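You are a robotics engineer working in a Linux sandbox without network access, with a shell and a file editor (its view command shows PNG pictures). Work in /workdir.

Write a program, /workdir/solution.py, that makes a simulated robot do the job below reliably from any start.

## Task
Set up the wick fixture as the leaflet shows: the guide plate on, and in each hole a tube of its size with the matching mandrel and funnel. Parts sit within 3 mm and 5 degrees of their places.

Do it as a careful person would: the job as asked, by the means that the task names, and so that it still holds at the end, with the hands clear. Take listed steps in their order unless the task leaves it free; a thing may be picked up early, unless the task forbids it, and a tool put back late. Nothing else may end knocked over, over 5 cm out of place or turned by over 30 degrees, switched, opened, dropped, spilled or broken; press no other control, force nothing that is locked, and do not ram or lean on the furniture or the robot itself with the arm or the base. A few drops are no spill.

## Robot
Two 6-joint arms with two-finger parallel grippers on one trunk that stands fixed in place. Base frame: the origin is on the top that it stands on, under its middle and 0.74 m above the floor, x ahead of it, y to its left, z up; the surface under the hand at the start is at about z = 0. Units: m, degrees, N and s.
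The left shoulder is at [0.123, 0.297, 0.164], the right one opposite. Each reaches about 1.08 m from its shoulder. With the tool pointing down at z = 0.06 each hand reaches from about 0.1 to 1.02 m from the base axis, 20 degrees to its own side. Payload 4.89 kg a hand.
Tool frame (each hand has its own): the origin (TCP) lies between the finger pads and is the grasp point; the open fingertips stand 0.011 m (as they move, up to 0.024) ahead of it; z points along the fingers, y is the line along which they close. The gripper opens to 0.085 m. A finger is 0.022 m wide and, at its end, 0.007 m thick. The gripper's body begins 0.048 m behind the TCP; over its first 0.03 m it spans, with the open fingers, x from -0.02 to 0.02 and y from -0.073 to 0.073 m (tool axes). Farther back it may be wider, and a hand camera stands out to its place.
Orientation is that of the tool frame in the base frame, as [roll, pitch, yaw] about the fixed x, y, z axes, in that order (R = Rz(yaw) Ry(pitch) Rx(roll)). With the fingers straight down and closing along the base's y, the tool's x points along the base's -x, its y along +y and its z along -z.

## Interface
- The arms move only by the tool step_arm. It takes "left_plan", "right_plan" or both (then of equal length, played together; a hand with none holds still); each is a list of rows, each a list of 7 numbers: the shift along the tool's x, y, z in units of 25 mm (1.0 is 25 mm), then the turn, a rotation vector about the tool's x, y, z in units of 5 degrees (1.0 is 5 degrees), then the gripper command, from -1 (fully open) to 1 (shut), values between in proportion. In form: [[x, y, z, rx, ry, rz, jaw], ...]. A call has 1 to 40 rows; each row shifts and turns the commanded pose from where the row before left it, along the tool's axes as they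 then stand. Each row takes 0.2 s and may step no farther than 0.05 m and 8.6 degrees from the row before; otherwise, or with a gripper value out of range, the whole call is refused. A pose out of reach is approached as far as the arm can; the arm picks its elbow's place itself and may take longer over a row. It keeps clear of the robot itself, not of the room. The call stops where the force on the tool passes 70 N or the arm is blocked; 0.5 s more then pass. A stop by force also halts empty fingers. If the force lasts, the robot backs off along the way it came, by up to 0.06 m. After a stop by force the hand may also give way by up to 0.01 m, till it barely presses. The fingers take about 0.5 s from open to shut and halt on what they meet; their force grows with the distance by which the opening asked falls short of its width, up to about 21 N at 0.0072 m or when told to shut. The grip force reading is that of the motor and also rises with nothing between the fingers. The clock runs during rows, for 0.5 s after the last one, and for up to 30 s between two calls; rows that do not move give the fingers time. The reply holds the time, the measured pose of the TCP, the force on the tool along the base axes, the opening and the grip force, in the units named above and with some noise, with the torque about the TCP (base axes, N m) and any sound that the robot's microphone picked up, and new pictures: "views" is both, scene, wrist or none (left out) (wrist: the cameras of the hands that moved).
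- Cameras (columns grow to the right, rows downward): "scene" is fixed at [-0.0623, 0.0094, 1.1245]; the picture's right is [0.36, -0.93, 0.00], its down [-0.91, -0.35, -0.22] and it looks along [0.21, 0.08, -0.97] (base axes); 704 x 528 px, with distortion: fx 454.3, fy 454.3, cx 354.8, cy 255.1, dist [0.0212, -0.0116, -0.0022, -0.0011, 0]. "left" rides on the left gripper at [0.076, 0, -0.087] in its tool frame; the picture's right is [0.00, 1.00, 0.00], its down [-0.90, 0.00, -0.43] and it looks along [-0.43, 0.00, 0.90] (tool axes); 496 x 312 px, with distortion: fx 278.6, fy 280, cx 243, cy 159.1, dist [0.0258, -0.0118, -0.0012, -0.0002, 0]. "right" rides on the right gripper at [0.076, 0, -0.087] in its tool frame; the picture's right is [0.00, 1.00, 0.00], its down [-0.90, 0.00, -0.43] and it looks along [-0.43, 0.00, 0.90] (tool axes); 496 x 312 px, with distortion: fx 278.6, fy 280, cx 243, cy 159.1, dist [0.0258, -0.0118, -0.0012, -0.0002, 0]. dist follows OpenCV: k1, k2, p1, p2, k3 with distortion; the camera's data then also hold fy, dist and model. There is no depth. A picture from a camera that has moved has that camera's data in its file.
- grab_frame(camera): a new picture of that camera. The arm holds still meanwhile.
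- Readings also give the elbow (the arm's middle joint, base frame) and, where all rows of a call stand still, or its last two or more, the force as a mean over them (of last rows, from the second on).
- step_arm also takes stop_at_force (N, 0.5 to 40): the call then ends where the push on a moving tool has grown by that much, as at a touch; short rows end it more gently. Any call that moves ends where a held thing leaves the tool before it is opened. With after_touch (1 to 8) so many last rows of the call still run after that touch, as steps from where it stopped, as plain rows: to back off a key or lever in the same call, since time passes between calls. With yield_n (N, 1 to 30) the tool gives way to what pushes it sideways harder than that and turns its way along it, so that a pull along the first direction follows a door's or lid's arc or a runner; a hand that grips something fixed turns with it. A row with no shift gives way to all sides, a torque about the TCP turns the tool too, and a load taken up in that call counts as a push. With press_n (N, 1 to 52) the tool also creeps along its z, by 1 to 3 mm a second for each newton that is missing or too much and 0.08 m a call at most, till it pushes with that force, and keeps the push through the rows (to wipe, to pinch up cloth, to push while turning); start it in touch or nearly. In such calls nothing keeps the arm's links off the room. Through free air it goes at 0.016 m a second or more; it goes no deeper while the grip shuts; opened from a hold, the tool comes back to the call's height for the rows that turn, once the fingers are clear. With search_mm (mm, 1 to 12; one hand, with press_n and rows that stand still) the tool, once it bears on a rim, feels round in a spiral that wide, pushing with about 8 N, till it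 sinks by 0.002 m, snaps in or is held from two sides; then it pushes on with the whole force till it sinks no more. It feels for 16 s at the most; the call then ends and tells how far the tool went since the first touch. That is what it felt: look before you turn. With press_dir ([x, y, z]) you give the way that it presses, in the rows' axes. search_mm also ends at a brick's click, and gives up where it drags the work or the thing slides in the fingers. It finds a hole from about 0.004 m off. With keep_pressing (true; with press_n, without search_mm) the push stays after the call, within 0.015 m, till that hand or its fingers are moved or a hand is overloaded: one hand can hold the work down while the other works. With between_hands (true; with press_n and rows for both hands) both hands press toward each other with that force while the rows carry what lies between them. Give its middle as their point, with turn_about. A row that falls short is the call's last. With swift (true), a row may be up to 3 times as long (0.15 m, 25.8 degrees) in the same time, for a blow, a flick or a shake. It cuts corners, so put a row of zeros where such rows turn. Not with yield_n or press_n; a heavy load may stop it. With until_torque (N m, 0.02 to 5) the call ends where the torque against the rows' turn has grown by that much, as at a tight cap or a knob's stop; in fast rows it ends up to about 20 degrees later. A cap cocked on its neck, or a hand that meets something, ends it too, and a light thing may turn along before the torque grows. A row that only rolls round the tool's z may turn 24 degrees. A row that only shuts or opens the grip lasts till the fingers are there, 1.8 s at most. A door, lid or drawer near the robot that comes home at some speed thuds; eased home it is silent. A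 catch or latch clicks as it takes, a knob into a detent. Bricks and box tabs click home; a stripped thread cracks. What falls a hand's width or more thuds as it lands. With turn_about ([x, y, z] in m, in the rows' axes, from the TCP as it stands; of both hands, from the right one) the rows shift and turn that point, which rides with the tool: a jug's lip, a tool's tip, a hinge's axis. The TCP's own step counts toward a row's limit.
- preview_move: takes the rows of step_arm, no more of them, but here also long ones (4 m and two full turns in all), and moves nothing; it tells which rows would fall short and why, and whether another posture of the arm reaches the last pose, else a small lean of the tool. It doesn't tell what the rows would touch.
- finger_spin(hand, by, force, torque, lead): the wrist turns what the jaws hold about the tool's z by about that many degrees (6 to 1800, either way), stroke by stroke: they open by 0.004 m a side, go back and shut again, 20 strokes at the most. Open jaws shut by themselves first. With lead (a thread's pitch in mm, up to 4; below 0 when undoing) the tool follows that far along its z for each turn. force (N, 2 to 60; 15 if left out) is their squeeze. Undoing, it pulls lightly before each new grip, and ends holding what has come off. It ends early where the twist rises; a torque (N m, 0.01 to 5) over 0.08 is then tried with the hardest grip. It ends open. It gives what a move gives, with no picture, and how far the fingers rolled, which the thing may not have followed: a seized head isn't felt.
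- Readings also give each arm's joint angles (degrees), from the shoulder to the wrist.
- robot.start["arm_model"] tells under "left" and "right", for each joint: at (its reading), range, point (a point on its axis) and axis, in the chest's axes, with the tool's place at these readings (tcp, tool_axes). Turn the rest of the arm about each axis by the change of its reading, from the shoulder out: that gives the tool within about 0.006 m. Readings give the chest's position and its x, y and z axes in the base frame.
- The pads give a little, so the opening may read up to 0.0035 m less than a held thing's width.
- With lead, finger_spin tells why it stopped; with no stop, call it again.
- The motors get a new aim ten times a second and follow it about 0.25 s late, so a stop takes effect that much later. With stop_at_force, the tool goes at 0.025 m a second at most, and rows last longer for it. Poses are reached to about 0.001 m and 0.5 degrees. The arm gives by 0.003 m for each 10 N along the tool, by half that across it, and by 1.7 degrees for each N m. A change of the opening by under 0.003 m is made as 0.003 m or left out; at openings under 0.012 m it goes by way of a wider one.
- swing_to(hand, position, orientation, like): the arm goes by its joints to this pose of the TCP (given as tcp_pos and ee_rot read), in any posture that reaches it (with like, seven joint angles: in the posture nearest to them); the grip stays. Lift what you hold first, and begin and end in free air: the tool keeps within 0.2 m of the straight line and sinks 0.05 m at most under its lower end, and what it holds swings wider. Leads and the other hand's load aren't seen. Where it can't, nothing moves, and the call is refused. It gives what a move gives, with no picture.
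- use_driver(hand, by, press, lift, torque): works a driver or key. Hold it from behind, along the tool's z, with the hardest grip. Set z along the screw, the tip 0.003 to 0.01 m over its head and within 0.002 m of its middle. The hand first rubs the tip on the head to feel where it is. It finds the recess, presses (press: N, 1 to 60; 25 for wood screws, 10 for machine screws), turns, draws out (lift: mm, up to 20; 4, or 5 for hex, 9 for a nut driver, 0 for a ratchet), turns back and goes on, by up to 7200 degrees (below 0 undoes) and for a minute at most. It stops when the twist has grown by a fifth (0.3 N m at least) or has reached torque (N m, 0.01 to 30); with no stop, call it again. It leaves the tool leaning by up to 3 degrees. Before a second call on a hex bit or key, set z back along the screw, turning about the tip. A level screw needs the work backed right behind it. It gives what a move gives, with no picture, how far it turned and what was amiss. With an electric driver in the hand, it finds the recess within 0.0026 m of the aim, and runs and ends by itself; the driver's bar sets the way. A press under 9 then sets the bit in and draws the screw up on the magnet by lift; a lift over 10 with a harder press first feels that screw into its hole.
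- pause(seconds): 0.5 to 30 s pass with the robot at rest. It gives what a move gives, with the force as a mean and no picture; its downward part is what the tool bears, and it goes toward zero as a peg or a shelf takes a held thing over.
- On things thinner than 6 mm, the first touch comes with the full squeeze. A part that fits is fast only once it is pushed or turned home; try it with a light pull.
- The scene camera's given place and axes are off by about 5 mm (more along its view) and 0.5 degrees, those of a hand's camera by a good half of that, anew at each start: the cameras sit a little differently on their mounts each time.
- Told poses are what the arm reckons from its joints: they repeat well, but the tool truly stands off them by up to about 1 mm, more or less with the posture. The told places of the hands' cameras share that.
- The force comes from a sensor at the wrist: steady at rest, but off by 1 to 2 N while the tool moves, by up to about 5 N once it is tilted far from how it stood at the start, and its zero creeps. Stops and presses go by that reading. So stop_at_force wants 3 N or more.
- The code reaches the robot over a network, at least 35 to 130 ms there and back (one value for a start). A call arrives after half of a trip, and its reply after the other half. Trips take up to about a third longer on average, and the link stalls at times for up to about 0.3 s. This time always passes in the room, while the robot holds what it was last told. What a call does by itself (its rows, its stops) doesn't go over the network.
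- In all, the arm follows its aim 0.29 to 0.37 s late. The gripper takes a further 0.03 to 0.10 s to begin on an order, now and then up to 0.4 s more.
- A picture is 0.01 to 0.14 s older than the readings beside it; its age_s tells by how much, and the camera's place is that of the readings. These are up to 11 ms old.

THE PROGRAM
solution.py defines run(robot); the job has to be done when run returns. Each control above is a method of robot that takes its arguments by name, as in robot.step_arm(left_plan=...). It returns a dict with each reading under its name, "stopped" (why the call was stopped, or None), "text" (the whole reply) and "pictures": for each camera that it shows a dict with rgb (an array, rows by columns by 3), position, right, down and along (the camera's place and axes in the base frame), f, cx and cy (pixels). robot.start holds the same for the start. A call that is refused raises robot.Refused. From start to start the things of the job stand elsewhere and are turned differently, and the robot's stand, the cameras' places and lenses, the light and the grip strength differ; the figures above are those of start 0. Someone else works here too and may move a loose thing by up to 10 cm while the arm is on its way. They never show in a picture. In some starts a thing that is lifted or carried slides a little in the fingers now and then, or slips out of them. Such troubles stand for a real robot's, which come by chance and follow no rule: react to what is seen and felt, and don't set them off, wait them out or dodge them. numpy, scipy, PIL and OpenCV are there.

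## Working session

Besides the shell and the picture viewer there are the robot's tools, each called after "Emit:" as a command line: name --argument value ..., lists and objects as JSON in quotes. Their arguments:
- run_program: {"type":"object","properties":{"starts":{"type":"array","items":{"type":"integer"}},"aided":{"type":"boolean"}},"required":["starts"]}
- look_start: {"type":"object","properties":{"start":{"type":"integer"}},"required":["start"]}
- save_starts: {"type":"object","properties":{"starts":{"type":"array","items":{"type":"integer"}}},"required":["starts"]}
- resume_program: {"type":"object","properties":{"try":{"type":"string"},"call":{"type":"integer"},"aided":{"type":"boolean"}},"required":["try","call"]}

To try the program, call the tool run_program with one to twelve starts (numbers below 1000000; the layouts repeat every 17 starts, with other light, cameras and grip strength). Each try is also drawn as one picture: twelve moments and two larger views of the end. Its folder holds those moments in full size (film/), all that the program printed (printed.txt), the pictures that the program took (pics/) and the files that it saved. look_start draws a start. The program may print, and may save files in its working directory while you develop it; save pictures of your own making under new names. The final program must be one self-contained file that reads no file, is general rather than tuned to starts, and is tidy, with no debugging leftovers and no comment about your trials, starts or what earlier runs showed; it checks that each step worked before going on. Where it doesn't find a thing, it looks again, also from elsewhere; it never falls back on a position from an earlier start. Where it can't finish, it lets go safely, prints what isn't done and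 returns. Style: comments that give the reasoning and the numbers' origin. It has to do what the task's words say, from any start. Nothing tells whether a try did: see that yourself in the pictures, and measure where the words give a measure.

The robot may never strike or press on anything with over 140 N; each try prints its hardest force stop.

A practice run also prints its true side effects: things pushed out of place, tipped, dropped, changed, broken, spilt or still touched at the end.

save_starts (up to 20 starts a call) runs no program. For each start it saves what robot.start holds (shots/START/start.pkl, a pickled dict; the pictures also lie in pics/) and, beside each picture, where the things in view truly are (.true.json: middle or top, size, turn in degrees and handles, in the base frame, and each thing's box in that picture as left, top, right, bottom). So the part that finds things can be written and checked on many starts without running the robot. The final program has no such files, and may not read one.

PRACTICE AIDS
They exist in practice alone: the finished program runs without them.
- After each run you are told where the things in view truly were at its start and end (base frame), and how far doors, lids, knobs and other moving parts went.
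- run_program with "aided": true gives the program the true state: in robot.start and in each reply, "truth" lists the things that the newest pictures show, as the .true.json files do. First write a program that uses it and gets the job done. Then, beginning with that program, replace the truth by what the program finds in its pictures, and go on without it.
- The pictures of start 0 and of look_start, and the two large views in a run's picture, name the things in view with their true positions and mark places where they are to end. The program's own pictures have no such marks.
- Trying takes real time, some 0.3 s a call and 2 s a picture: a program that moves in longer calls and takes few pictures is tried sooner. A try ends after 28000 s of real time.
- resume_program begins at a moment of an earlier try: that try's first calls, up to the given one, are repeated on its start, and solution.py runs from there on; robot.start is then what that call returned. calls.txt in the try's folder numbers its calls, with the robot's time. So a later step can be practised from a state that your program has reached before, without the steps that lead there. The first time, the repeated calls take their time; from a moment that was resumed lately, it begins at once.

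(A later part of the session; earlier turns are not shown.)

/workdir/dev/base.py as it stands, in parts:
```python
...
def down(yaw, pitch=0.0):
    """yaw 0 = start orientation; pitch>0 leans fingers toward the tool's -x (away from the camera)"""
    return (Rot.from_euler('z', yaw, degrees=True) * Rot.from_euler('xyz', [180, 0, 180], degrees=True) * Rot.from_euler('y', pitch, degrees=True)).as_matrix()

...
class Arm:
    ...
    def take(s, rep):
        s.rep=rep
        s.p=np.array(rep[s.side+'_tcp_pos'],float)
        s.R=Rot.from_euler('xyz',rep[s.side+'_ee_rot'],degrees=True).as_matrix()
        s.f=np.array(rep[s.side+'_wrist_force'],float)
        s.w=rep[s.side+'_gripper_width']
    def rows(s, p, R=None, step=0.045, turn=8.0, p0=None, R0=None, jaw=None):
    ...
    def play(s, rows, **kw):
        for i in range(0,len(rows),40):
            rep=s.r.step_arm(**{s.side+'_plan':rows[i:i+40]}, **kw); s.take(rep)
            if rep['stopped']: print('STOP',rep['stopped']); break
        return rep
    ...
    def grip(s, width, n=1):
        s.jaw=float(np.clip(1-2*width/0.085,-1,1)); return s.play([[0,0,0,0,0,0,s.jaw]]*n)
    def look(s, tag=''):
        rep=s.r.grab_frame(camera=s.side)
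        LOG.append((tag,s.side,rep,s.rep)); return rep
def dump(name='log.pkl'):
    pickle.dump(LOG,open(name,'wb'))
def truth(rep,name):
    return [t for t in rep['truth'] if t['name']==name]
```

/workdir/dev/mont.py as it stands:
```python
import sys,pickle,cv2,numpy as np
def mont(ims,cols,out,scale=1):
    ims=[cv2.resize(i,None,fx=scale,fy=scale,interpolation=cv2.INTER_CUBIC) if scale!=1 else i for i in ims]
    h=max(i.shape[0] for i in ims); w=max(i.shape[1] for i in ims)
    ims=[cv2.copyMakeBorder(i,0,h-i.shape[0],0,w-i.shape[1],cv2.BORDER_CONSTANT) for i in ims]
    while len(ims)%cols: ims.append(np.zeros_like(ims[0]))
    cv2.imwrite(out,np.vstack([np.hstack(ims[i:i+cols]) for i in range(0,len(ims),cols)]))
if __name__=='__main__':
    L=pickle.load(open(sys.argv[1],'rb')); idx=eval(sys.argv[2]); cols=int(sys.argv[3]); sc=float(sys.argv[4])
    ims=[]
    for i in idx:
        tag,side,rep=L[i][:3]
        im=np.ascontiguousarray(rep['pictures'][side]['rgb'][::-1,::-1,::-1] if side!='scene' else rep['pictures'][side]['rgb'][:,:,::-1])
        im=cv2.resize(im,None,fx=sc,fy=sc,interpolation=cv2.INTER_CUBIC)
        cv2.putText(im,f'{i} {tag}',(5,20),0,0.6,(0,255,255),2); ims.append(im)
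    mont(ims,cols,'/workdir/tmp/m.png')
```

Emit:
run_program --starts '[1]'

```text
start 1: the program ran to its end; ended at 42 s after 48 calls; force stops 0; side effects: none; picture: runs/005_start1/film.png
truly, at the start (base frame, m): guide plate middle [0.173, 0.247, 0.005], turned 133.0 degrees; wide copper tube middle [0.4, 0.272, 0.06], turned -90.0 degrees; thick mandrel middle [0.4, -0.243, 0.068], turned -90.0 degrees; wide funnel middle [0.256, 0.042, 0.016], turned 47.0 degrees; narrow copper tube middle [0.4, 0.317, 0.06], turned -90.0 degrees; thin mandrel middle [0.4, -0.334, 0.068], turned -90.0 degrees; narrow funnel middle [0.204, -0.263, 0.016], turned -136.0 degrees; narrow copper tube middle [0.4, 0.182, 0.06], turned -90.0 degrees; thin mandrel middle [0.401, -0.379, 0.068], turned -90.0 degrees; narrow funnel middle [0.321, -0.408, 0.016], turned 20.0 degrees; wide copper tube middle [0.4, 0.227, 0.06], turned -90.0 degrees; thick mandrel middle [0.4, -0.288, 0.068], turned -90.0 degrees; wide funnel middle [0.579, -0.28, 0.016], turned -96.0 degrees; wick leaflet middle [0.573, 0.029, 0.133], turned -86.0 degrees; starter kit leaflet middle [0.901, -0.55, 0.133], turned 90.0 degrees
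truly, at the end (base frame, m): guide plate middle [0.173, 0.247, 0.005], turned 133.0 degrees; wide copper tube middle [0.4, 0.272, 0.06], turned -90.0 degrees; thick mandrel middle [0.4, -0.243, 0.068], turned -90.0 degrees; wide funnel middle [0.256, 0.042, 0.016], turned 47.0 degrees; narrow copper tube middle [0.4, 0.317, 0.06], turned -90.0 degrees; thin mandrel middle [0.4, -0.334, 0.068], turned -90.0 degrees; narrow funnel middle [0.204, -0.263, 0.016], turned -136.0 degrees; thin mandrel middle [0.401, -0.379, 0.068], turned -90.0 degrees; narrow funnel middle [0.321, -0.408, 0.016], turned 20.0 degrees; wide copper tube middle [0.4, 0.227, 0.06], turned -90.0 degrees; thick mandrel middle [0.4, -0.288, 0.068], turned -90.0 degrees; wide funnel middle [0.579, -0.28, 0.016], turned -96.0 degrees; wick leaflet middle [0.573, 0.029, 0.133], turned -86.0 degrees; starter kit leaflet middle [0.901, -0.55, 0.133], turned 90.0 degrees
ould meet the robot's body; short by 0.035 m and 6.0 degrees; no clear posture reaches the last pose from here; it does with the tool turned by [1.0, 15.0, 0.0] degrees about the base axes)", 'pictures': {}}
{'stopped': None, 'text': 'right hand would fall short: row 14, 15, 16, 17, 18, 19, 20, 21, 22 (row 14: the arm would meet the other arm; short by 0.008 m and 0.0 degrees; no clear posture reaches the last pose from here)', 'right hand would fall short': 'row 14, 15, 16, 17, 18, 19, 20, 21, 22 (row 14: the arm would meet the other arm; short by 0.008 m and 0.0 degrees; no clear posture reaches the last pose from here)', 'pictures': {}}
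{'stopped': None, 'text': "right hand would fall short: row 16 (row 16: the arm would meet the robot's body; short by 0.008 m and 0.0 degrees; no clear posture reaches the last pose from here)", 'right hand would fall short': "row 16 (row 16: the arm would meet the robot's body; short by 0.008 m and 0.0 degrees; no clear posture reaches the last pose from here)", 'pictures': {}}
{'stopped': None, 'text': 'right hand would fall short: row 15, 16 (row 15: the arm would meet the other arm; short by 0.037 m and 0.0 degrees; no clear posture reaches the last pose from here; it does with the tool turned by [0.0, 30.0, 0.0] degrees about the base axes)', 'right hand would fall short': 'row 15, 16 (row 15: the arm would meet the other arm; short by 0.037 m and 0.0 degrees; no clear posture reaches the last pose from here; it does with the tool turned by [0.0, 30.0, 0.0] degrees about the base axes)', 'pictures': {}}
time_s: 39.3
left_tcp_pos: [0.2097, 0.1265, 0.2052]
left_ee_rot: [179.8, 0.0, -43.2]
left_wrist_force: [0.3, 0.4, 0.2]
left_wrist_torque: [-0.07, 0.06, -0.01]
left_gripper_width: 0.0848
left_finger_force: 0.2
left_joint angles: [38.8, -24.7, 0.0, 129.9, 105.2, 89.8, 175.6]
left_elbow: [-0.083, 0.526, 0.5499]
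left hand out of reach, approached as far as the arm can: row 18 (row 18: joint 6 at its end (1 is at the shoulder); short by 0.006 m and 6.0 degrees)
right_tcp_pos: [0.5678, -0.4522, 0.2939]
right_ee_rot: [180.0, 0.1, 179.9]
right_wrist_force: [-0.2, 0.3, -0.5]
right_wrist_torque: [-0.05, -0.04, 0.0]
right_gripper_width: 0.0852
right_finger_force: 0.1
right_joint angles: [-18.9, 0.3, 0.0, 97.5, 97.8, 90.0, -18.8]
right_elbow: [0.0639, -0.4141, 0.589]
left joints allow a turn about the tool's z of: [350.0, 0.0]
chest position: [-0.0001, -0.0, 0.164]
chest axes: [[1.0, 0.0, 0.0], [0.0, 1.0, 0.0], [0.0, 0.0, 1.0]]
```

```bash
cd /workdir; head -33 runs/005_start1/printed.txt | cut -c1-330; python3 dev/mont.py runs/005_start1/log.pkl "range(8)" 4 1
```

```text
move [0.1 0.4 0.1] [-179.9, -0.1, 180.0] 1.7 [ 0.2 -0.2  0.1]
  pause [0.1 0.2 0. ] [-180.0, -0.1, 180.0] 2.8 [ 0.  -0.3  0. ]
  pause [0.1 0.2 0. ] [-180.0, -0.1, 180.0] 3.8 [0.1 0.  0.1]
  zero [0.1 0.2 0. ] [-180.0, -0.1, 180.0] 4.7 [0.2 0.  0.1]
move [ 0.   0.2 -0.5] [-180.0, -0.1, 180.0] 5.7 [0.3 0.  0. ]
  pause [-0.1  0.2 -0.2] [-179.9, 0.0, 180.0] 6.8 [0.2 0.1 0.3]
  pause [-0.1  0.2 -0.3] [-180.0, -0.1, 180.0] 7.8 [0.2 0.1 0.2]
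  zero [-0.1  0.2 -0.2] [-180.0, -0.1, 180.0] 8.7 [0.4 0.  0.2]
move [-0.2 -0.1 -0.2] [-179.9, -0.1, 180.0] 9.6 [0.2 0.1 0. ]
  pause [-0.3 -0.1 -0.3] [-179.9, -0.1, 180.0] 10.6 [0.1 0.2 0.2]
  pause [-0.3 -0.1 -0.3] [-180.0, -0.1, 180.0] 11.7 [0.1 0.2 0.1]
  zero [-0.3 -0.1 -0.3] [-179.9, -0.1, 180.0] 12.5 [0.3 0.2 0.2]
move [ 0.1  0.6 -0.4] [-179.9, -0.1, 180.0] 13.4 [0.1 0.  0.1]
  pause [ 0.1  0.5 -0.3] [-179.9, -0.1, 180.0] 14.4 [0.4 0.1 0.2]
  pause [ 0.1  0.5 -0.3] [-180.0, -0.1, 180.0] 15.5 [0.2 0.1 0.1]
  zero [ 0.1  0.5 -0.3] [-179.9, -0.1, 180.0] 16.3 [0.2 0.1 0.1]
move [0.2 0.2 0.2] [179.9, 0.0, -100.1] 19.2 [0.1 0.  0. ]
  pause [0.1 0.2 0.3] [179.9, 0.0, -100.3] 20.2 [ 0.2 -0.2  0. ]
  pause [0.1 0.2 0.3] [179.9, 0.0, -100.3] 21.3 [ 0.2 -0.2 -0.2]
  zero [0.1 0.2 0.3] [179.9, 0.0, -100.3] 22.2 [-0.1 -0.1 -0.1]
move [-0.5  0.9 -0.6] [180.0, 0.0, 179.9] 25.4 [ 0.3 -0.4 -0.5]
  pause [-0.3  0.8 -0.6] [179.9, 0.0, 179.9] 26.5 [ 0.4 -0.1 -0.4]
  pause [-0.3  0.8 -0.5] [179.9, 0.0, 179.9] 27.5 [ 0.2 -0.2 -0.5]
  zero [-0.3  0.8 -0.5] [179.9, 0.0, 179.9] 28.4 [ 0.3 -0.4 -0.4]
0.06 0.0604 0.0 29.4
0.04 0.0405 0.0 30.6
0.02 0.0204 0.0 31.7
0.0 0.0 19.4 32.8
{'stopped': None, 'text': "left hand would fall short: row 5, 6, 7, 8 (row 5: the arm would meet the robot's body; short by 0.022 m and 4.0 degrees; no clear posture reaches the last pose from here)", 'left hand would fall short': "row 5, 6, 7, 8 (row 5: the arm would meet the robot's body; short by 0.022 m and 4.0 degrees; no c
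{'stopped': None, 'text': "left hand would fall short: row 5, 6, 7, 8 (row 5: the arm would meet the robot's body; short by 0.016 m and 2.0 degrees; no clear posture reaches the last pose from here; it does with the tool turned by [30.0, 3.0, 0.0] degrees about the base axes)", 'left hand would fall short': "row 5, 6, 7, 8 (row 
{'stopped': None, 'text': "left hand would fall short: row 9, 10 (row 9: the arm would meet the robot's body; short by 0.026 m and 0.0 degrees; no clear posture reaches the last pose from here)", 'left hand would fall short': "row 9, 10 (row 9: the arm would meet the robot's body; short by 0.026 m and 0.0 degrees; no clear postu
{'stopped': None, 'text': "left hand would fall short: row 6 (row 6: the arm would meet the robot's body; short by 0.035 m and 6.0 degrees; no clear posture reaches the last pose from here; it does with the tool turned by [1.0, 15.0, 0.0] degrees about the base axes)", 'left hand would fall short': "row 6 (row 6: the arm would m
{'stopped': None, 'text': 'right hand would fall short: row 14, 15, 16, 17, 18, 19, 20, 21, 22 (row 14: the arm would meet the other arm; short by 0.008 m and 0.0 degrees; no clear posture reaches the last pose from here)', 'right hand would fall short': 'row 14, 15, 16, 17, 18, 19, 20, 21, 22 (row 14: the arm would meet the oth
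```

View /workdir/tmp/m.png

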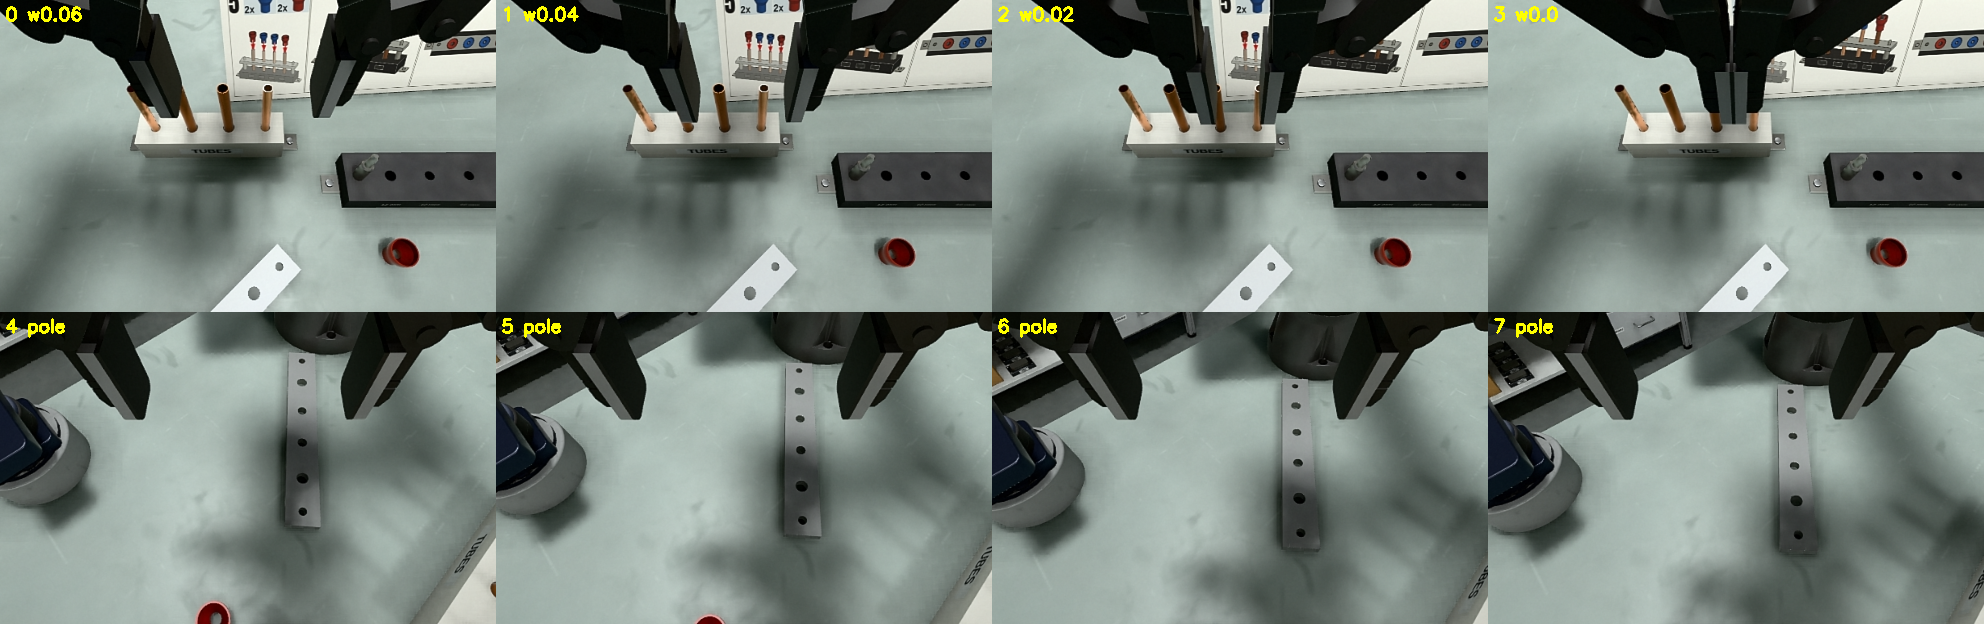

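View /workdir/runs/005_start1/film.png

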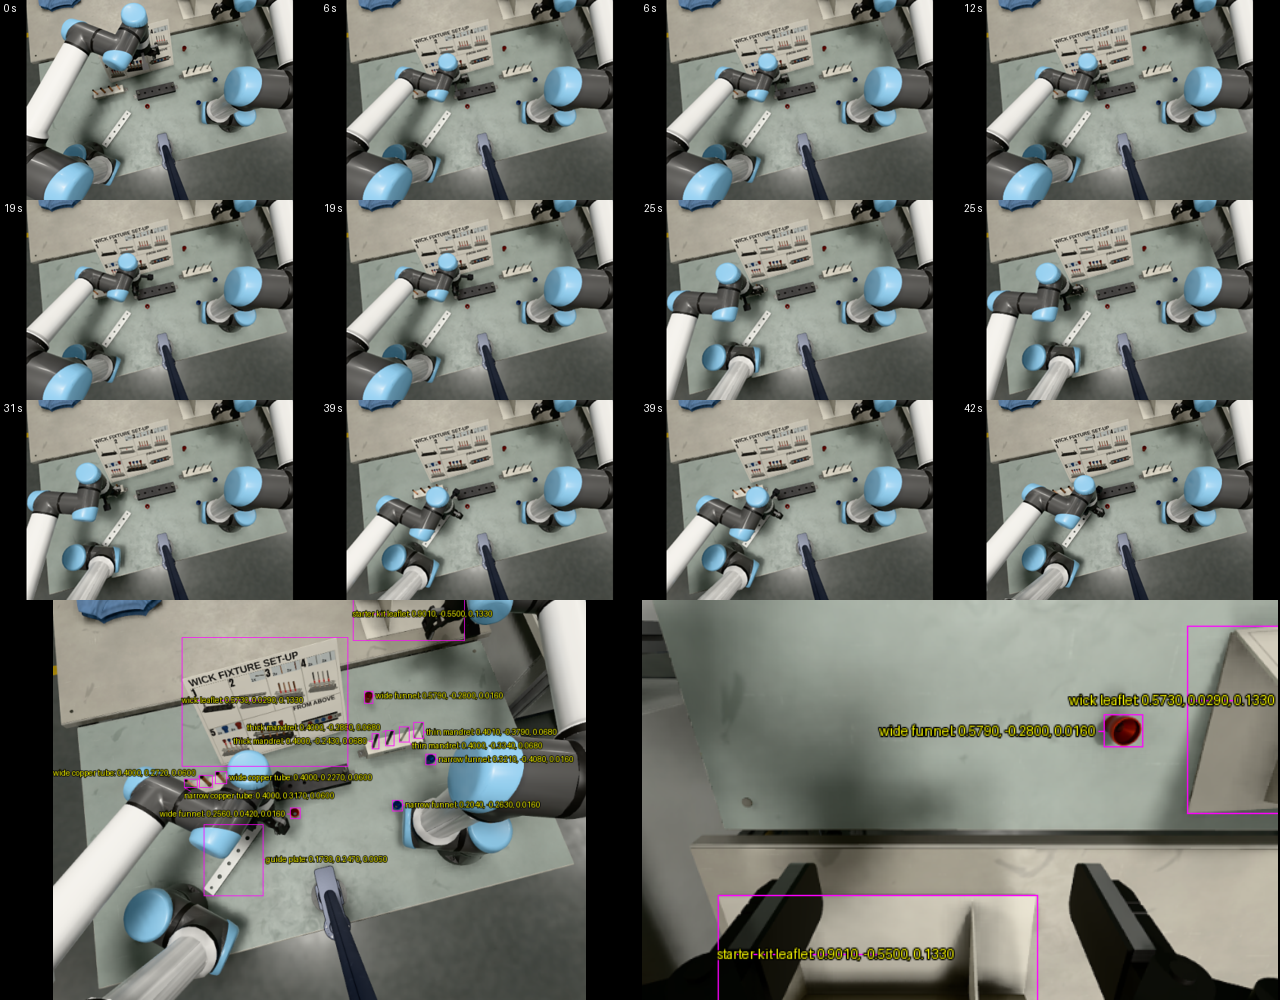

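```bash
cd /workdir/dev; cat > ex3.py <<'EOF'
def short(rep):
    return ' | '.join(l for l in rep['text'].split('\n') if not any(k in l for k in ['_tcp_pos','_ee_rot','wrist_','gripper_w','finger_f','joint','elbow','chest']))
def run(robot):
    L=Arm(robot,'left'); Rr=Arm(robot,'right')
    rng=np.random.default_rng(0)
    def st(t,a): print(t,np.round(a.p*1000,1),a.rep[a.side+'_ee_rot'],a.f,a.rep[a.side+'_wrist_torque'],a.w,a.rep[a.side+'_finger_force'],short(a.rep))
    def tr(name):
        rep=robot.grab_frame(camera='scene'); print('   ',[(t['centre'],t['tilt']) for t in truth(rep,name)])
    def go(a,p,R=None,**kw):
        a.go(p,R,**kw)
    pc=L.p.copy(); Rc=L.R.copy(); out=[]
    for k in range(14):
        t=np.array([0.3,0.1,0.3])+rng.normal(size=3)*0.003
        L.play(L.rows(t,Rc,p0=pc,R0=Rc)); pc=t; out.append(np.round((L.p-pc)*1000,1).tolist())
    print(out)
    F=np.array([0.29,-0.03,0])
    R=down(127-180)
    go(L,[0.154,0.123,0.15],R); L.grip(0.056); L.look('pre')
    go(L,[0.154,0.123,0.026],R); st('down',L); L.look('down')
    L.grip(0); st('grip',L); L.look('grip')
    go(L,[0.154,0.123,0.14],R); L.take(robot.pause(seconds=0.5)); st('lift',L); L.look('lift'); tr('guide plate')
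    R=down(-90)
    go(L,F+[0,0,0.14],R); go(L,F+[0,0,0.115],R); st('over',L); L.look('over'); tr('guide plate')
    L.go(F+[0,0,0.08],R,stop_at_force=6); st('set',L); L.look('set'); tr('guide plate')
    L.grip(0.056); go(L,F+[0,0,0.2],R); L.look('after'); tr('guide plate')
    R=down(0)
    for y,h,name in [(0.227,0.0675,'wide copper tube'),(0.182,0.0225,'narrow copper tube')]:
        go(L,[0.35,y,0.2],R); L.grip(0.03); go(L,[0.35,y,0.15],R); L.look('pre')
        go(L,[0.35,y,0.112],R); L.look('down'); L.grip(0); st('grip',L); L.look('grip')
        go(L,[0.35,y,0.21],R); L.take(robot.pause(seconds=0.5)); st('lift',L); L.look('lift')
        go(L,F+[0,h,0.24],R); go(L,F+[0,h,0.181],R); st('over',L); L.look('over')
        L.go(F+[0,h,0.10],R,stop_at_force=4); st('set',L); L.look('set'); tr(name)
        for k in range(2):
            if L.p[2]>0.125:
                L.play([[0,0,0,0,0,0,1]]*2,press_n=6,search_mm=3); st('search',L); tr(name)
        L.grip(0.03); go(L,F+[0,h,0.2],R); L.look('after'); tr(name)
    go(L,[0.35,0.35,0.3],R)
    L=Rr
    for y,h,name in [(-0.243,0.0675,'thick mandrel'),(-0.334,0.0225,'thin mandrel')]:
        go(L,[0.35,y,0.3],R); L.grip(0.03); go(L,[0.35,y,0.165],R); L.look('pre')
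        go(L,[0.35,y,0.127],R); L.look('down'); L.grip(0); st('grip',L); L.look('grip')
        go(L,[0.35,y,0.27],R); L.take(robot.pause(seconds=0.5)); st('lift',L); L.look('lift')
        go(L,F+[0,h,0.27],R); go(L,F+[0,h,0.247],R); st('over',L); L.look('over')
        L.go(F+[0,h,0.15],R,stop_at_force=4); st('set',L); L.look('set'); tr(name)
        if L.p[2]>0.2:
            L.play([[0,0,0,0,0,0,1]]*2,press_n=4,search_mm=3); st('search',L); tr(name)
        L.grip(0.03); go(L,F+[0,h,0.3],R); L.look('after'); tr(name)
    R=down(90)
    for (x,y),h,name in [((0.153,-0.105),0.0675,'wide funnel'),((0.279,-0.247),0.0225,'narrow funnel')]:
        go(L,[x,y,0.25],R); L.grip(0.05); go(L,[x,y,0.08],R); L.look('pre')
        go(L,[x,y,0.04],R); L.look('down'); L.grip(0); st('grip',L); L.look('grip')
        go(L,[x,y,0.21],R); L.take(robot.pause(seconds=0.5)); st('lift',L); L.look('lift')
        go(L,F+[0,h,0.21],R); go(L,F+[0,h,0.18],R); st('over',L); L.look('over')
        L.go(F+[0,h,0.135],R,stop_at_force=4); st('set',L); L.look('set'); tr(name)
        if L.p[2]>0.153:
            L.play([[0,0,0,0,0,0,1]]*2,press_n=4,search_mm=3); st('search',L); tr(name)
        L.grip(0.05); go(L,F+[0,h,0.25],R); L.look('after'); tr(name)
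    go(L,F+[0,0,0.25],down(0)); go(L,F+[-0.06,0,0.18],down(0,-35)); L.look('end')
    dump()
EOF
cat base.py ex3.py > ../solution.py
```

```text
(no output)
```

Emit:
run_program --starts '[15]' --aided true

```text
start 15: the program ran to its end; ended at 179 s after 172 calls; force stops 0; side effects: none; picture: runs/006_start15/film.png
truly, at the start (base frame, m): guide plate middle [0.154, 0.123, 0.005], turned 127.0 degrees; wide copper tube middle [0.35, 0.272, 0.06], turned -90.0 degrees; thick mandrel middle [0.35, -0.243, 0.068], turned -90.0 degrees; wide funnel middle [0.405, -0.13, 0.016], turned 103.0 degrees; narrow copper tube middle [0.35, 0.317, 0.06], turned -90.0 degrees; thin mandrel middle [0.35, -0.334, 0.068], turned -90.0 degrees; narrow funnel middle [0.353, -0.453, 0.016], turned -115.0 degrees; narrow copper tube middle [0.35, 0.182, 0.06], turned -90.0 degrees; thin mandrel middle [0.351, -0.378, 0.068], turned -90.0 degrees; narrow funnel middle [0.279, -0.247, 0.016], turned 145.0 degrees; wide copper tube middle [0.35, 0.227, 0.06], turned -90.0 degrees; thick mandrel middle [0.35, -0.288, 0.068], turned -90.0 degrees; wide funnel middle [0.153, -0.105, 0.016], turned 61.0 degrees; wick leaflet middle [0.541, -0.039, 0.133], turned -89.0 degrees
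truly, at the end (base frame, m): guide plate middle [0.29, -0.03, 0.067], turned 90.0 degrees; wide copper tube middle [0.35, 0.272, 0.06], turned -90.0 degrees; thick mandrel middle [0.288, 0.037, 0.083], turned -94.0 degrees; wide funnel middle [0.405, -0.13, 0.016], turned 103.0 degrees; narrow copper tube middle [0.35, 0.317, 0.06], turned -90.0 degrees; thin mandrel middle [0.291, -0.007, 0.083], turned -89.0 degrees; narrow copper tube middle [0.29, -0.008, 0.063], turned -88.0 degrees; narrow funnel middle [0.29, -0.007, 0.124], turned 145.0 degrees; wide copper tube middle [0.29, 0.037, 0.063], turned -96.0 degrees; thick mandrel middle [0.35, -0.288, 0.068], turned -90.0 degrees; wide funnel middle [0.288, 0.037, 0.124], turned 57.0 degrees; wick leaflet middle [0.541, -0.039, 0.133], turned -89.0 degrees
.1, -90.0] [-0.3  0.1  0. ] [-0.02, -0.04, 0.01] 0.0272 42.7 time_s: 145.4 | head pan, tilt: [-4.1, 62.6]
STOP stopped in row 1 (right hand): the force on the tool changed by as much as was asked; the commanded pose now lies on the row's line, as far along as the tool got
set [290.9  37.9 158.1] [-180.0, 0.1, -90.0] [-0.2  0.4  0.8] [-0.05, -0.05, 0.0] 0.0272 42.1 time_s: 147.4 | head pan, tilt: [-4.1, 62.6] | stopped in row 1 (right hand): the force on the tool changed by as much as was asked; the commanded pose now lies on the row's line, as far along as the tool got
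    [([0.405, -0.13, 0.016], 0), ([0.29, 0.038, 0.134], 1)]
STOP stopped in row 2 (right hand): it sank and bears again, or is held from two sides; the commanded pose is now the measured one
search [288.2  37.  147.9] [-179.5, -0.5, -90.0] [-0.2  0.1  0.6] [-0.02, -0.05, 0.02] 0.0268 42.0 time_s: 154.9 | left_mean force: [-0.12, -0.06, -0.04] | right_mean force: [0.34, 0.27, 3.14] | the right tool went since the first touch: [-0.002, -0.0002, -0.0102] | head pan, tilt: [-4.1, 62.6] | stopped in row 2 (right hand): it sank and bears again, or is held from two sides; the commanded pose is now the measured one
    [([0.405, -0.13, 0.016], 0), ([0.288, 0.037, 0.124], 1)]
    [([0.405, -0.13, 0.016], 0), ([0.288, 0.037, 0.124], 1)]
grip [ 279.2 -247.4   40.1] [179.9, -0.1, -90.3] [-0.2  0.   0. ] [-0.02, -0.02, 0.02] 0.0279 42.5 time_s: 164.0 | left_mean force: [-0.03, -0.05, -0.03] | right_mean force: [-0.19, 0.05, -0.07] | head pan, tilt: [-4.1, 62.6]
lift [ 278.8 -247.   209.6] [-180.0, 0.1, -89.8] [-0.2  0.4 -0.4] [-0.06, -0.03, -0.01] 0.0279 43.2 time_s: 166.6 | left_mean force: [-0.03, -0.02, -0.01] | right_mean force: [-0.06, 0.46, -0.54] | head pan, tilt: [-4.1, 62.6]
over [290.7  -8.5 180.2] [-179.8, 0.0, -89.7] [-0.3 -0.1  0. ] [0.02, -0.04, 0.01] 0.0279 42.8 time_s: 169.4 | head pan, tilt: [-4.1, 62.6]
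STOP stopped in row 2 (right hand): the force on the tool changed by as much as was asked; the commanded pose now lies on the row's line, as far along as the tool got
set [290.4  -7.1 148. ] [179.7, 0.0, -90.2] [-0.5  0.2  1.2] [-0.03, -0.09, 0.01] 0.0279 42.7 time_s: 171.7 | head pan, tilt: [-4.1, 62.6] | stopped in row 2 (right hand): the force on the tool changed by as much as was asked; the commanded pose now lies on the row's line, as far along as the tool got
    [([0.353, -0.453, 0.016], 0), ([0.29, -0.007, 0.124], 1)]
    [([0.353, -0.453, 0.016], 0), ([0.29, -0.007, 0.124], 0)]
```

```bash
cd /workdir; cat runs/006_start15/printed.txt | cut -c1-300
```

```text
[[0.0, -0.0, -0.1], [-0.2, 0.2, -0.3], [-0.3, -0.4, -0.2], [-0.1, 0.6, -0.4], [-0.3, -0.4, 0.1], [-0.5, 0.2, -0.1], [-0.4, -0.0, 0.1], [-0.4, 0.1, -0.5], [-0.2, 0.0, -0.7], [0.4, -0.1, -0.3], [-0.5, 0.5, -0.4], [-0.3, -0.5, 0.0], [0.1, -0.1, -0.6], [-0.2, -0.3, -0.5]]
down [153.8 123.2  26.4] [-179.8, -0.1, 127.0] [-0.2  0.   0.5] [0.0, -0.03, 0.0] 0.0564 0.1 time_s: 17.4 | head pan, tilt: [-4.1, 62.6]
grip [153.7 123.3  26.3] [-179.9, 0.1, 127.0] [-0.1  0.1  0.6] [-0.04, -0.05, 0.0] 0.036 43.2 time_s: 18.7 | left_mean force: [-0.33, 0.11, 1.45] | right_mean force: [-0.08, -0.1, 0.08] | head pan, tilt: [-4.1, 62.6]
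lift [154.6 122.9 139.4] [-179.9, 0.0, 127.0] [ 0.1  0.  -2.3] [0.0, 0.02, -0.02] 0.036 43.2 time_s: 21.1 | left_mean force: [0.25, -0.03, -2.44] | right_mean force: [-0.13, -0.12, 0.04] | head pan, tilt: [-4.1, 62.6]
    [([0.155, 0.123, 0.118], 0)]
over [289.3 -29.6 115.2] [179.8, 0.1, 90.1] [ 0.1  0.2 -1.8] [-0.03, 0.02, 0.01] 0.036 42.9 time_s: 23.8 | head pan, tilt: [-4.1, 62.6]
    [([0.289, -0.03, 0.094], 0)]
STOP stopped in row 1 (left hand): the force on the tool changed by as much as was asked; the commanded pose now lies on the row's line, as far along as the tool got
set [290.  -29.6  88.4] [179.8, 0.1, 90.1] [-0.2  0.2 -1.8] [-0.02, -0.03, 0.0] 0.036 43.3 time_s: 26.0 | head pan, tilt: [-4.1, 62.6] | stopped in row 1 (left hand): the force on the tool changed by as much as was asked; the commanded pose now lies on the row's line, as far along as the tool got
    [([0.29, -0.03, 0.067], 0)]
    [([0.29, -0.03, 0.067], 0)]
grip [350.1 226.9 112.8] [179.6, 0.5, -179.8] [0.1 0.1 0.2] [-0.01, 0.02, 0.0] 0.0123 43.2 time_s: 35.9 | left_mean force: [0.07, 0.02, 0.46] | right_mean force: [-0.14, -0.01, -0.16] | head pan, tilt: [-4.1, 62.6]
lift [350.4 228.  210.1] [-179.9, -0.3, 179.8] [-0.3  0.2 -0.4] [-0.02, -0.04, -0.03] 0.0123 42.7 time_s: 38.3 | left_mean force: [-0.06, 0.03, -0.34] | right_mean force: [-0.15, -0.01, -0.18] | head pan, tilt: [-4.1, 62.6]
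over [290.2  38.1 180.8] [-179.9, -0.1, 179.8] [-0.4 -0.3  0.2] [0.04, -0.06, 0.0] 0.0123 43.2 time_s: 41.1 | head pan, tilt: [-4.1, 62.6]
STOP stopped in row 1 (left hand): the force on the tool changed by as much as was asked; the commanded pose now lies on the row's line, as far along as the tool got
set [290.5  38.1 167.6] [-179.9, 0.1, 179.8] [ 0.9 -0.1 -0.3] [-0.09, -0.11, 0.0] 0.0123 43.3 time_s: 42.7 | head pan, tilt: [-4.1, 62.6] | stopped in row 1 (left hand): the force on the tool changed by as much as was asked; the commanded pose now lies on the row's line, as far along as the tool got
    [([0.35, 0.272, 0.06], 0), ([0.29, 0.038, 0.115], 1)]
STOP stopped in row 2 (left hand): it sank and bears again, or is held from two sides; the commanded pose is now the measured one
search [291.3  38.9 124.7] [-179.2, -0.9, 178.5] [-0.1 -0.1  0.7] [-0.02, -0.05, 0.0] 0.0123 43.4 time_s: 63.4 | left_mean force: [0.09, 0.0, 4.81] | right_mean force: [-0.2, 0.07, -0.15] | the left tool went since the first touch: [0.0005, 0.0009, -0.0427] | head pan, tilt: [-4.1, 62.6] | stopped i
    [([0.35, 0.272, 0.06], 0), ([0.29, 0.038, 0.073], 1)]
    [([0.35, 0.272, 0.06], 0), ([0.29, 0.038, 0.073], 1)]
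grip [350.1 181.9 111.5] [179.6, -0.1, -179.8] [-0.3  0.1  0.8] [-0.03, -0.05, -0.01] 0.0104 43.3 time_s: 71.2 | left_mean force: [-0.18, 0.11, 0.87] | right_mean force: [-0.1, 0.3, -0.09] | head pan, tilt: [-4.1, 62.6]
lift [350. 182. 210.] [-179.9, -0.2, 179.7] [-0.1  0.1 -0.1] [-0.01, -0.01, -0.03] 0.0104 42.7 time_s: 73.6 | left_mean force: [-0.24, 0.15, -0.16] | right_mean force: [-0.11, 0.31, -0.09] | head pan, tilt: [-4.1, 62.6]
over [290.9  -7.3 180.5] [-179.8, 0.1, 179.8] [-0.1 -0.1  0.2] [0.02, -0.01, 0.0] 0.0104 43.1 time_s: 76.4 | head pan, tilt: [-4.1, 62.6]
STOP stopped in row 1 (left hand): the force on the tool changed by as much as was asked; the commanded pose now lies on the row's line, as far along as the tool got
set [290.8  -7.5 166.4] [-179.9, 0.1, 179.8] [-0.4  0.   1.2] [-0.02, -0.07, -0.01] 0.0104 42.9 time_s: 78.0 | head pan, tilt: [-4.1, 62.6] | stopped in row 1 (left hand): the force on the tool changed by as much as was asked; the commanded pose now lies on the row's line, as far along as the tool g
    [([0.35, 0.317, 0.06], 0), ([0.291, -0.008, 0.115], 0)]
STOP stopped in row 2 (left hand): it sank and bears again, or is held from two sides; the commanded pose is now the measured one
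search [290.6  -7.  124.3] [-179.9, -0.3, 179.8] [-0.1  0.2  1.1] [-0.02, 0.01, 0.0] 0.0104 42.7 time_s: 86.2 | left_mean force: [-0.33, 0.32, 2.91] | right_mean force: [-0.1, 0.34, -0.15] | the left tool went since the first touch: [-0.0001, 0.0005, -0.0421] | head pan, tilt: [-4.1, 62.6] | stopped
    [([0.35, 0.317, 0.06], 0), ([0.29, -0.007, 0.073], 1)]
    [([0.35, 0.317, 0.06], 0), ([0.29, -0.007, 0.073], 1)]
grip [ 349.8 -243.1  126.9] [-179.7, 0.3, -180.0] [-0.1  0.4  0.3] [-0.05, -0.01, 0.0] 0.0088 42.4 time_s: 98.1 | left_mean force: [-0.41, -0.01, 0.07] | right_mean force: [-0.25, 0.55, 0.43] | head pan, tilt: [-4.1, 62.6]
lift [ 350.1 -243.2  269.5] [-179.9, 0.0, 180.0] [-0.8  0.1 -1.4] [-0.01, -0.12, 0.0] 0.0088 42.9 time_s: 100.7 | left_mean force: [-0.4, 0.01, 0.05] | right_mean force: [-0.55, 0.06, -1.32] | head pan, tilt: [-4.1, 62.6]
over [290.2  36.6 247.6] [179.8, 0.0, -180.0] [-0.8  0.2 -0.5] [-0.03, -0.1, 0.02] 0.0088 42.6 time_s: 103.9 | head pan, tilt: [-4.1, 62.6]
STOP stopped in row 3 (right hand): the force on the tool changed by as much as was asked; the commanded pose now lies on the row's line, as far along as the tool got
set [290.5  37.3 151.9] [179.9, -0.1, -180.0] [-0.1  0.3  0.3] [-0.06, -0.03, 0.02] 0.0088 42.7 time_s: 108.8 | head pan, tilt: [-4.1, 62.6] | stopped in row 3 (right hand): the force on the tool changed by as much as was asked; the commanded pose now lies on the row's line, as far along as the tool
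    [([0.29, 0.038, 0.093], 1), ([0.35, -0.288, 0.068], 0)]
    [([0.291, 0.037, 0.092], 2), ([0.35, -0.288, 0.068], 0)]
grip [ 351.  -333.6  127.5] [-179.9, 0.1, 180.0] [-0.6  0.6  0.3] [-0.05, -0.11, 0.02] 0.0068 41.7 time_s: 118.5 | left_mean force: [-0.31, -0.09, -0.06] | right_mean force: [-0.54, 0.52, -0.15] | head pan, tilt: [-4.1, 62.6]
lift [ 349.4 -334.6  269.9] [179.6, 0.1, 180.0] [-0.4  0.5 -0.6] [-0.07, -0.06, 0.01] 0.0068 42.0 time_s: 121.0 | left_mean force: [-0.26, -0.17, -0.04] | right_mean force: [-0.37, 0.47, -0.56] | head pan, tilt: [-4.1, 62.6]
over [290.6  -7.4 247.3] [179.8, 0.1, -179.9] [-0.4  0.4 -0.3] [-0.06, -0.06, 0.0] 0.0068 42.3 time_s: 124.2 | head pan, tilt: [-4.1, 62.6]
STOP stopped in row 3 (right hand): the force on the tool changed by as much as was asked; the commanded pose now lies on the row's line, as far along as the tool got
set [289.9  -7.5 152. ] [179.8, 0.1, -179.9] [-0.1 -0.2 -0.4] [0.03, 0.0, -0.01] 0.0068 42.1 time_s: 129.1 | head pan, tilt: [-4.1, 62.6] | stopped in row 3 (right hand): the force on the tool changed by as much as was asked; the commanded pose now lies on the row's line, as far along as the tool go
    [([0.289, -0.007, 0.092], 0), ([0.351, -0.378, 0.068], 2)]
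    [([0.29, -0.007, 0.083], 0), ([0.351, -0.378, 0.068], 2)]
grip [ 152.8 -104.6   40.5] [180.0, 0.2, -90.0] [0.  0.4 0. ] [-0.03, 0.0, 0.0] 0.0272 42.0 time_s: 140.2 | left_mean force: [-0.2, -0.13, -0.01] | right_mean force: [-0.26, 0.36, 0.08] | head pan, tilt: [-4.1, 62.6]
lift [ 152.3 -105.4  209.9] [-179.8, 0.0, -90.0] [-0.4  0.1 -0.6] [-0.01, -0.07, -0.01] 0.0272 42.6 time_s: 142.8 | left_mean force: [-0.16, -0.08, 0.01] | right_mean force: [-0.32, 0.07, -0.53] | head pan, tilt: [-4.1, 62.6]
over [290.   37.1 179.9] [-180.0, 0.1, -90.0] [-0.3  0.1  0. ] [-0.02, -0.04, 0.01] 0.0272 42.7 time_s: 145.4 | head pan, tilt: [-4.1, 62.6]
STOP stopped in row 1 (right hand): the force on the tool changed by as much as was asked; the commanded pose now lies on the row's line, as far along as the tool got
set [290.9  37.9 158.1] [-180.0, 0.1, -90.0] [-0.2  0.4  0.8] [-0.05, -0.05, 0.0] 0.0272 42.1 time_s: 147.4 | head pan, tilt: [-4.1, 62.6] | stopped in row 1 (right hand): the force on the tool changed by as much as was asked; the commanded pose now lies on the row's line, as far along as the tool g
    [([0.405, -0.13, 0.016], 0), ([0.29, 0.038, 0.134], 1)]
STOP stopped in row 2 (right hand): it sank and bears again, or is held from two sides; the commanded pose is now the measured one
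search [288.2  37.  147.9] [-179.5, -0.5, -90.0] [-0.2  0.1  0.6] [-0.02, -0.05, 0.02] 0.0268 42.0 time_s: 154.9 | left_mean force: [-0.12, -0.06, -0.04] | right_mean force: [0.34, 0.27, 3.14] | the right tool went since the first touch: [-0.002, -0.0002, -0.0102] | head pan, tilt: [-4.1, 62.6] | st
    [([0.405, -0.13, 0.016], 0), ([0.288, 0.037, 0.124], 1)]
    [([0.405, -0.13, 0.016], 0), ([0.288, 0.037, 0.124], 1)]
grip [ 279.2 -247.4   40.1] [179.9, -0.1, -90.3] [-0.2  0.   0. ] [-0.02, -0.02, 0.02] 0.0279 42.5 time_s: 164.0 | left_mean force: [-0.03, -0.05, -0.03] | right_mean force: [-0.19, 0.05, -0.07] | head pan, tilt: [-4.1, 62.6]
lift [ 278.8 -247.   209.6] [-180.0, 0.1, -89.8] [-0.2  0.4 -0.4] [-0.06, -0.03, -0.01] 0.0279 43.2 time_s: 166.6 | left_mean force: [-0.03, -0.02, -0.01] | right_mean force: [-0.06, 0.46, -0.54] | head pan, tilt: [-4.1, 62.6]
over [290.7  -8.5 180.2] [-179.8, 0.0, -89.7] [-0.3 -0.1  0. ] [0.02, -0.04, 0.01] 0.0279 42.8 time_s: 169.4 | head pan, tilt: [-4.1, 62.6]
STOP stopped in row 2 (right hand): the force on the tool changed by as much as was asked; the commanded pose now lies on the row's line, as far along as the tool got
set [290.4  -7.1 148. ] [179.7, 0.0, -90.2] [-0.5  0.2  1.2] [-0.03, -0.09, 0.01] 0.0279 42.7 time_s: 171.7 | head pan, tilt: [-4.1, 62.6] | stopped in row 2 (right hand): the force on the tool changed by as much as was asked; the commanded pose now lies on the row's line, as far along as the tool g
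    [([0.353, -0.453, 0.016], 0), ([0.29, -0.007, 0.124], 1)]
    [([0.353, -0.453, 0.016], 0), ([0.29, -0.007, 0.124], 0)]
```

```bash
cd /workdir; python3 -c "
import pickle
L=pickle.load(open('runs/006_start15/log.pkl','rb')); print([(i,l[0]) for i,l in enumerate(L)])"; python3 dev/mont.py runs/006_start15/log.pkl "[3,4,10,11,24,25,32,38,39,40,46,49]" 3 1.3
```

```text
[(0, 'pre'), (1, 'down'), (2, 'grip'), (3, 'lift'), (4, 'over'), (5, 'set'), (6, 'after'), (7, 'pre'), (8, 'down'), (9, 'grip'), (10, 'lift'), (11, 'over'), (12, 'set'), (13, 'after'), (14, 'pre'), (15, 'down'), (16, 'grip'), (17, 'lift'), (18, 'over'), (19, 'set'), (20, 'after'), (21, 'pre'), (22, 'down'), (23, 'grip'), (24, 'lift'), (25, 'over'), (26, 'set'), (27, 'after'), (28, 'pre'), (29, 'down'), (30, 'grip'), (31, 'lift'), (32, 'over'), (33, 'set'), (34, 'after'), (35, 'pre'), (36, 'down'), (37, 'grip'), (38, 'lift'), (39, 'over'), (40, 'set'), (41, 'after'), (42, 'pre'), (43, 'down'), (44, 'grip'), (45, 'lift'), (46, 'over'), (47, 'set'), (48, 'after'), (49, 'end')]
```

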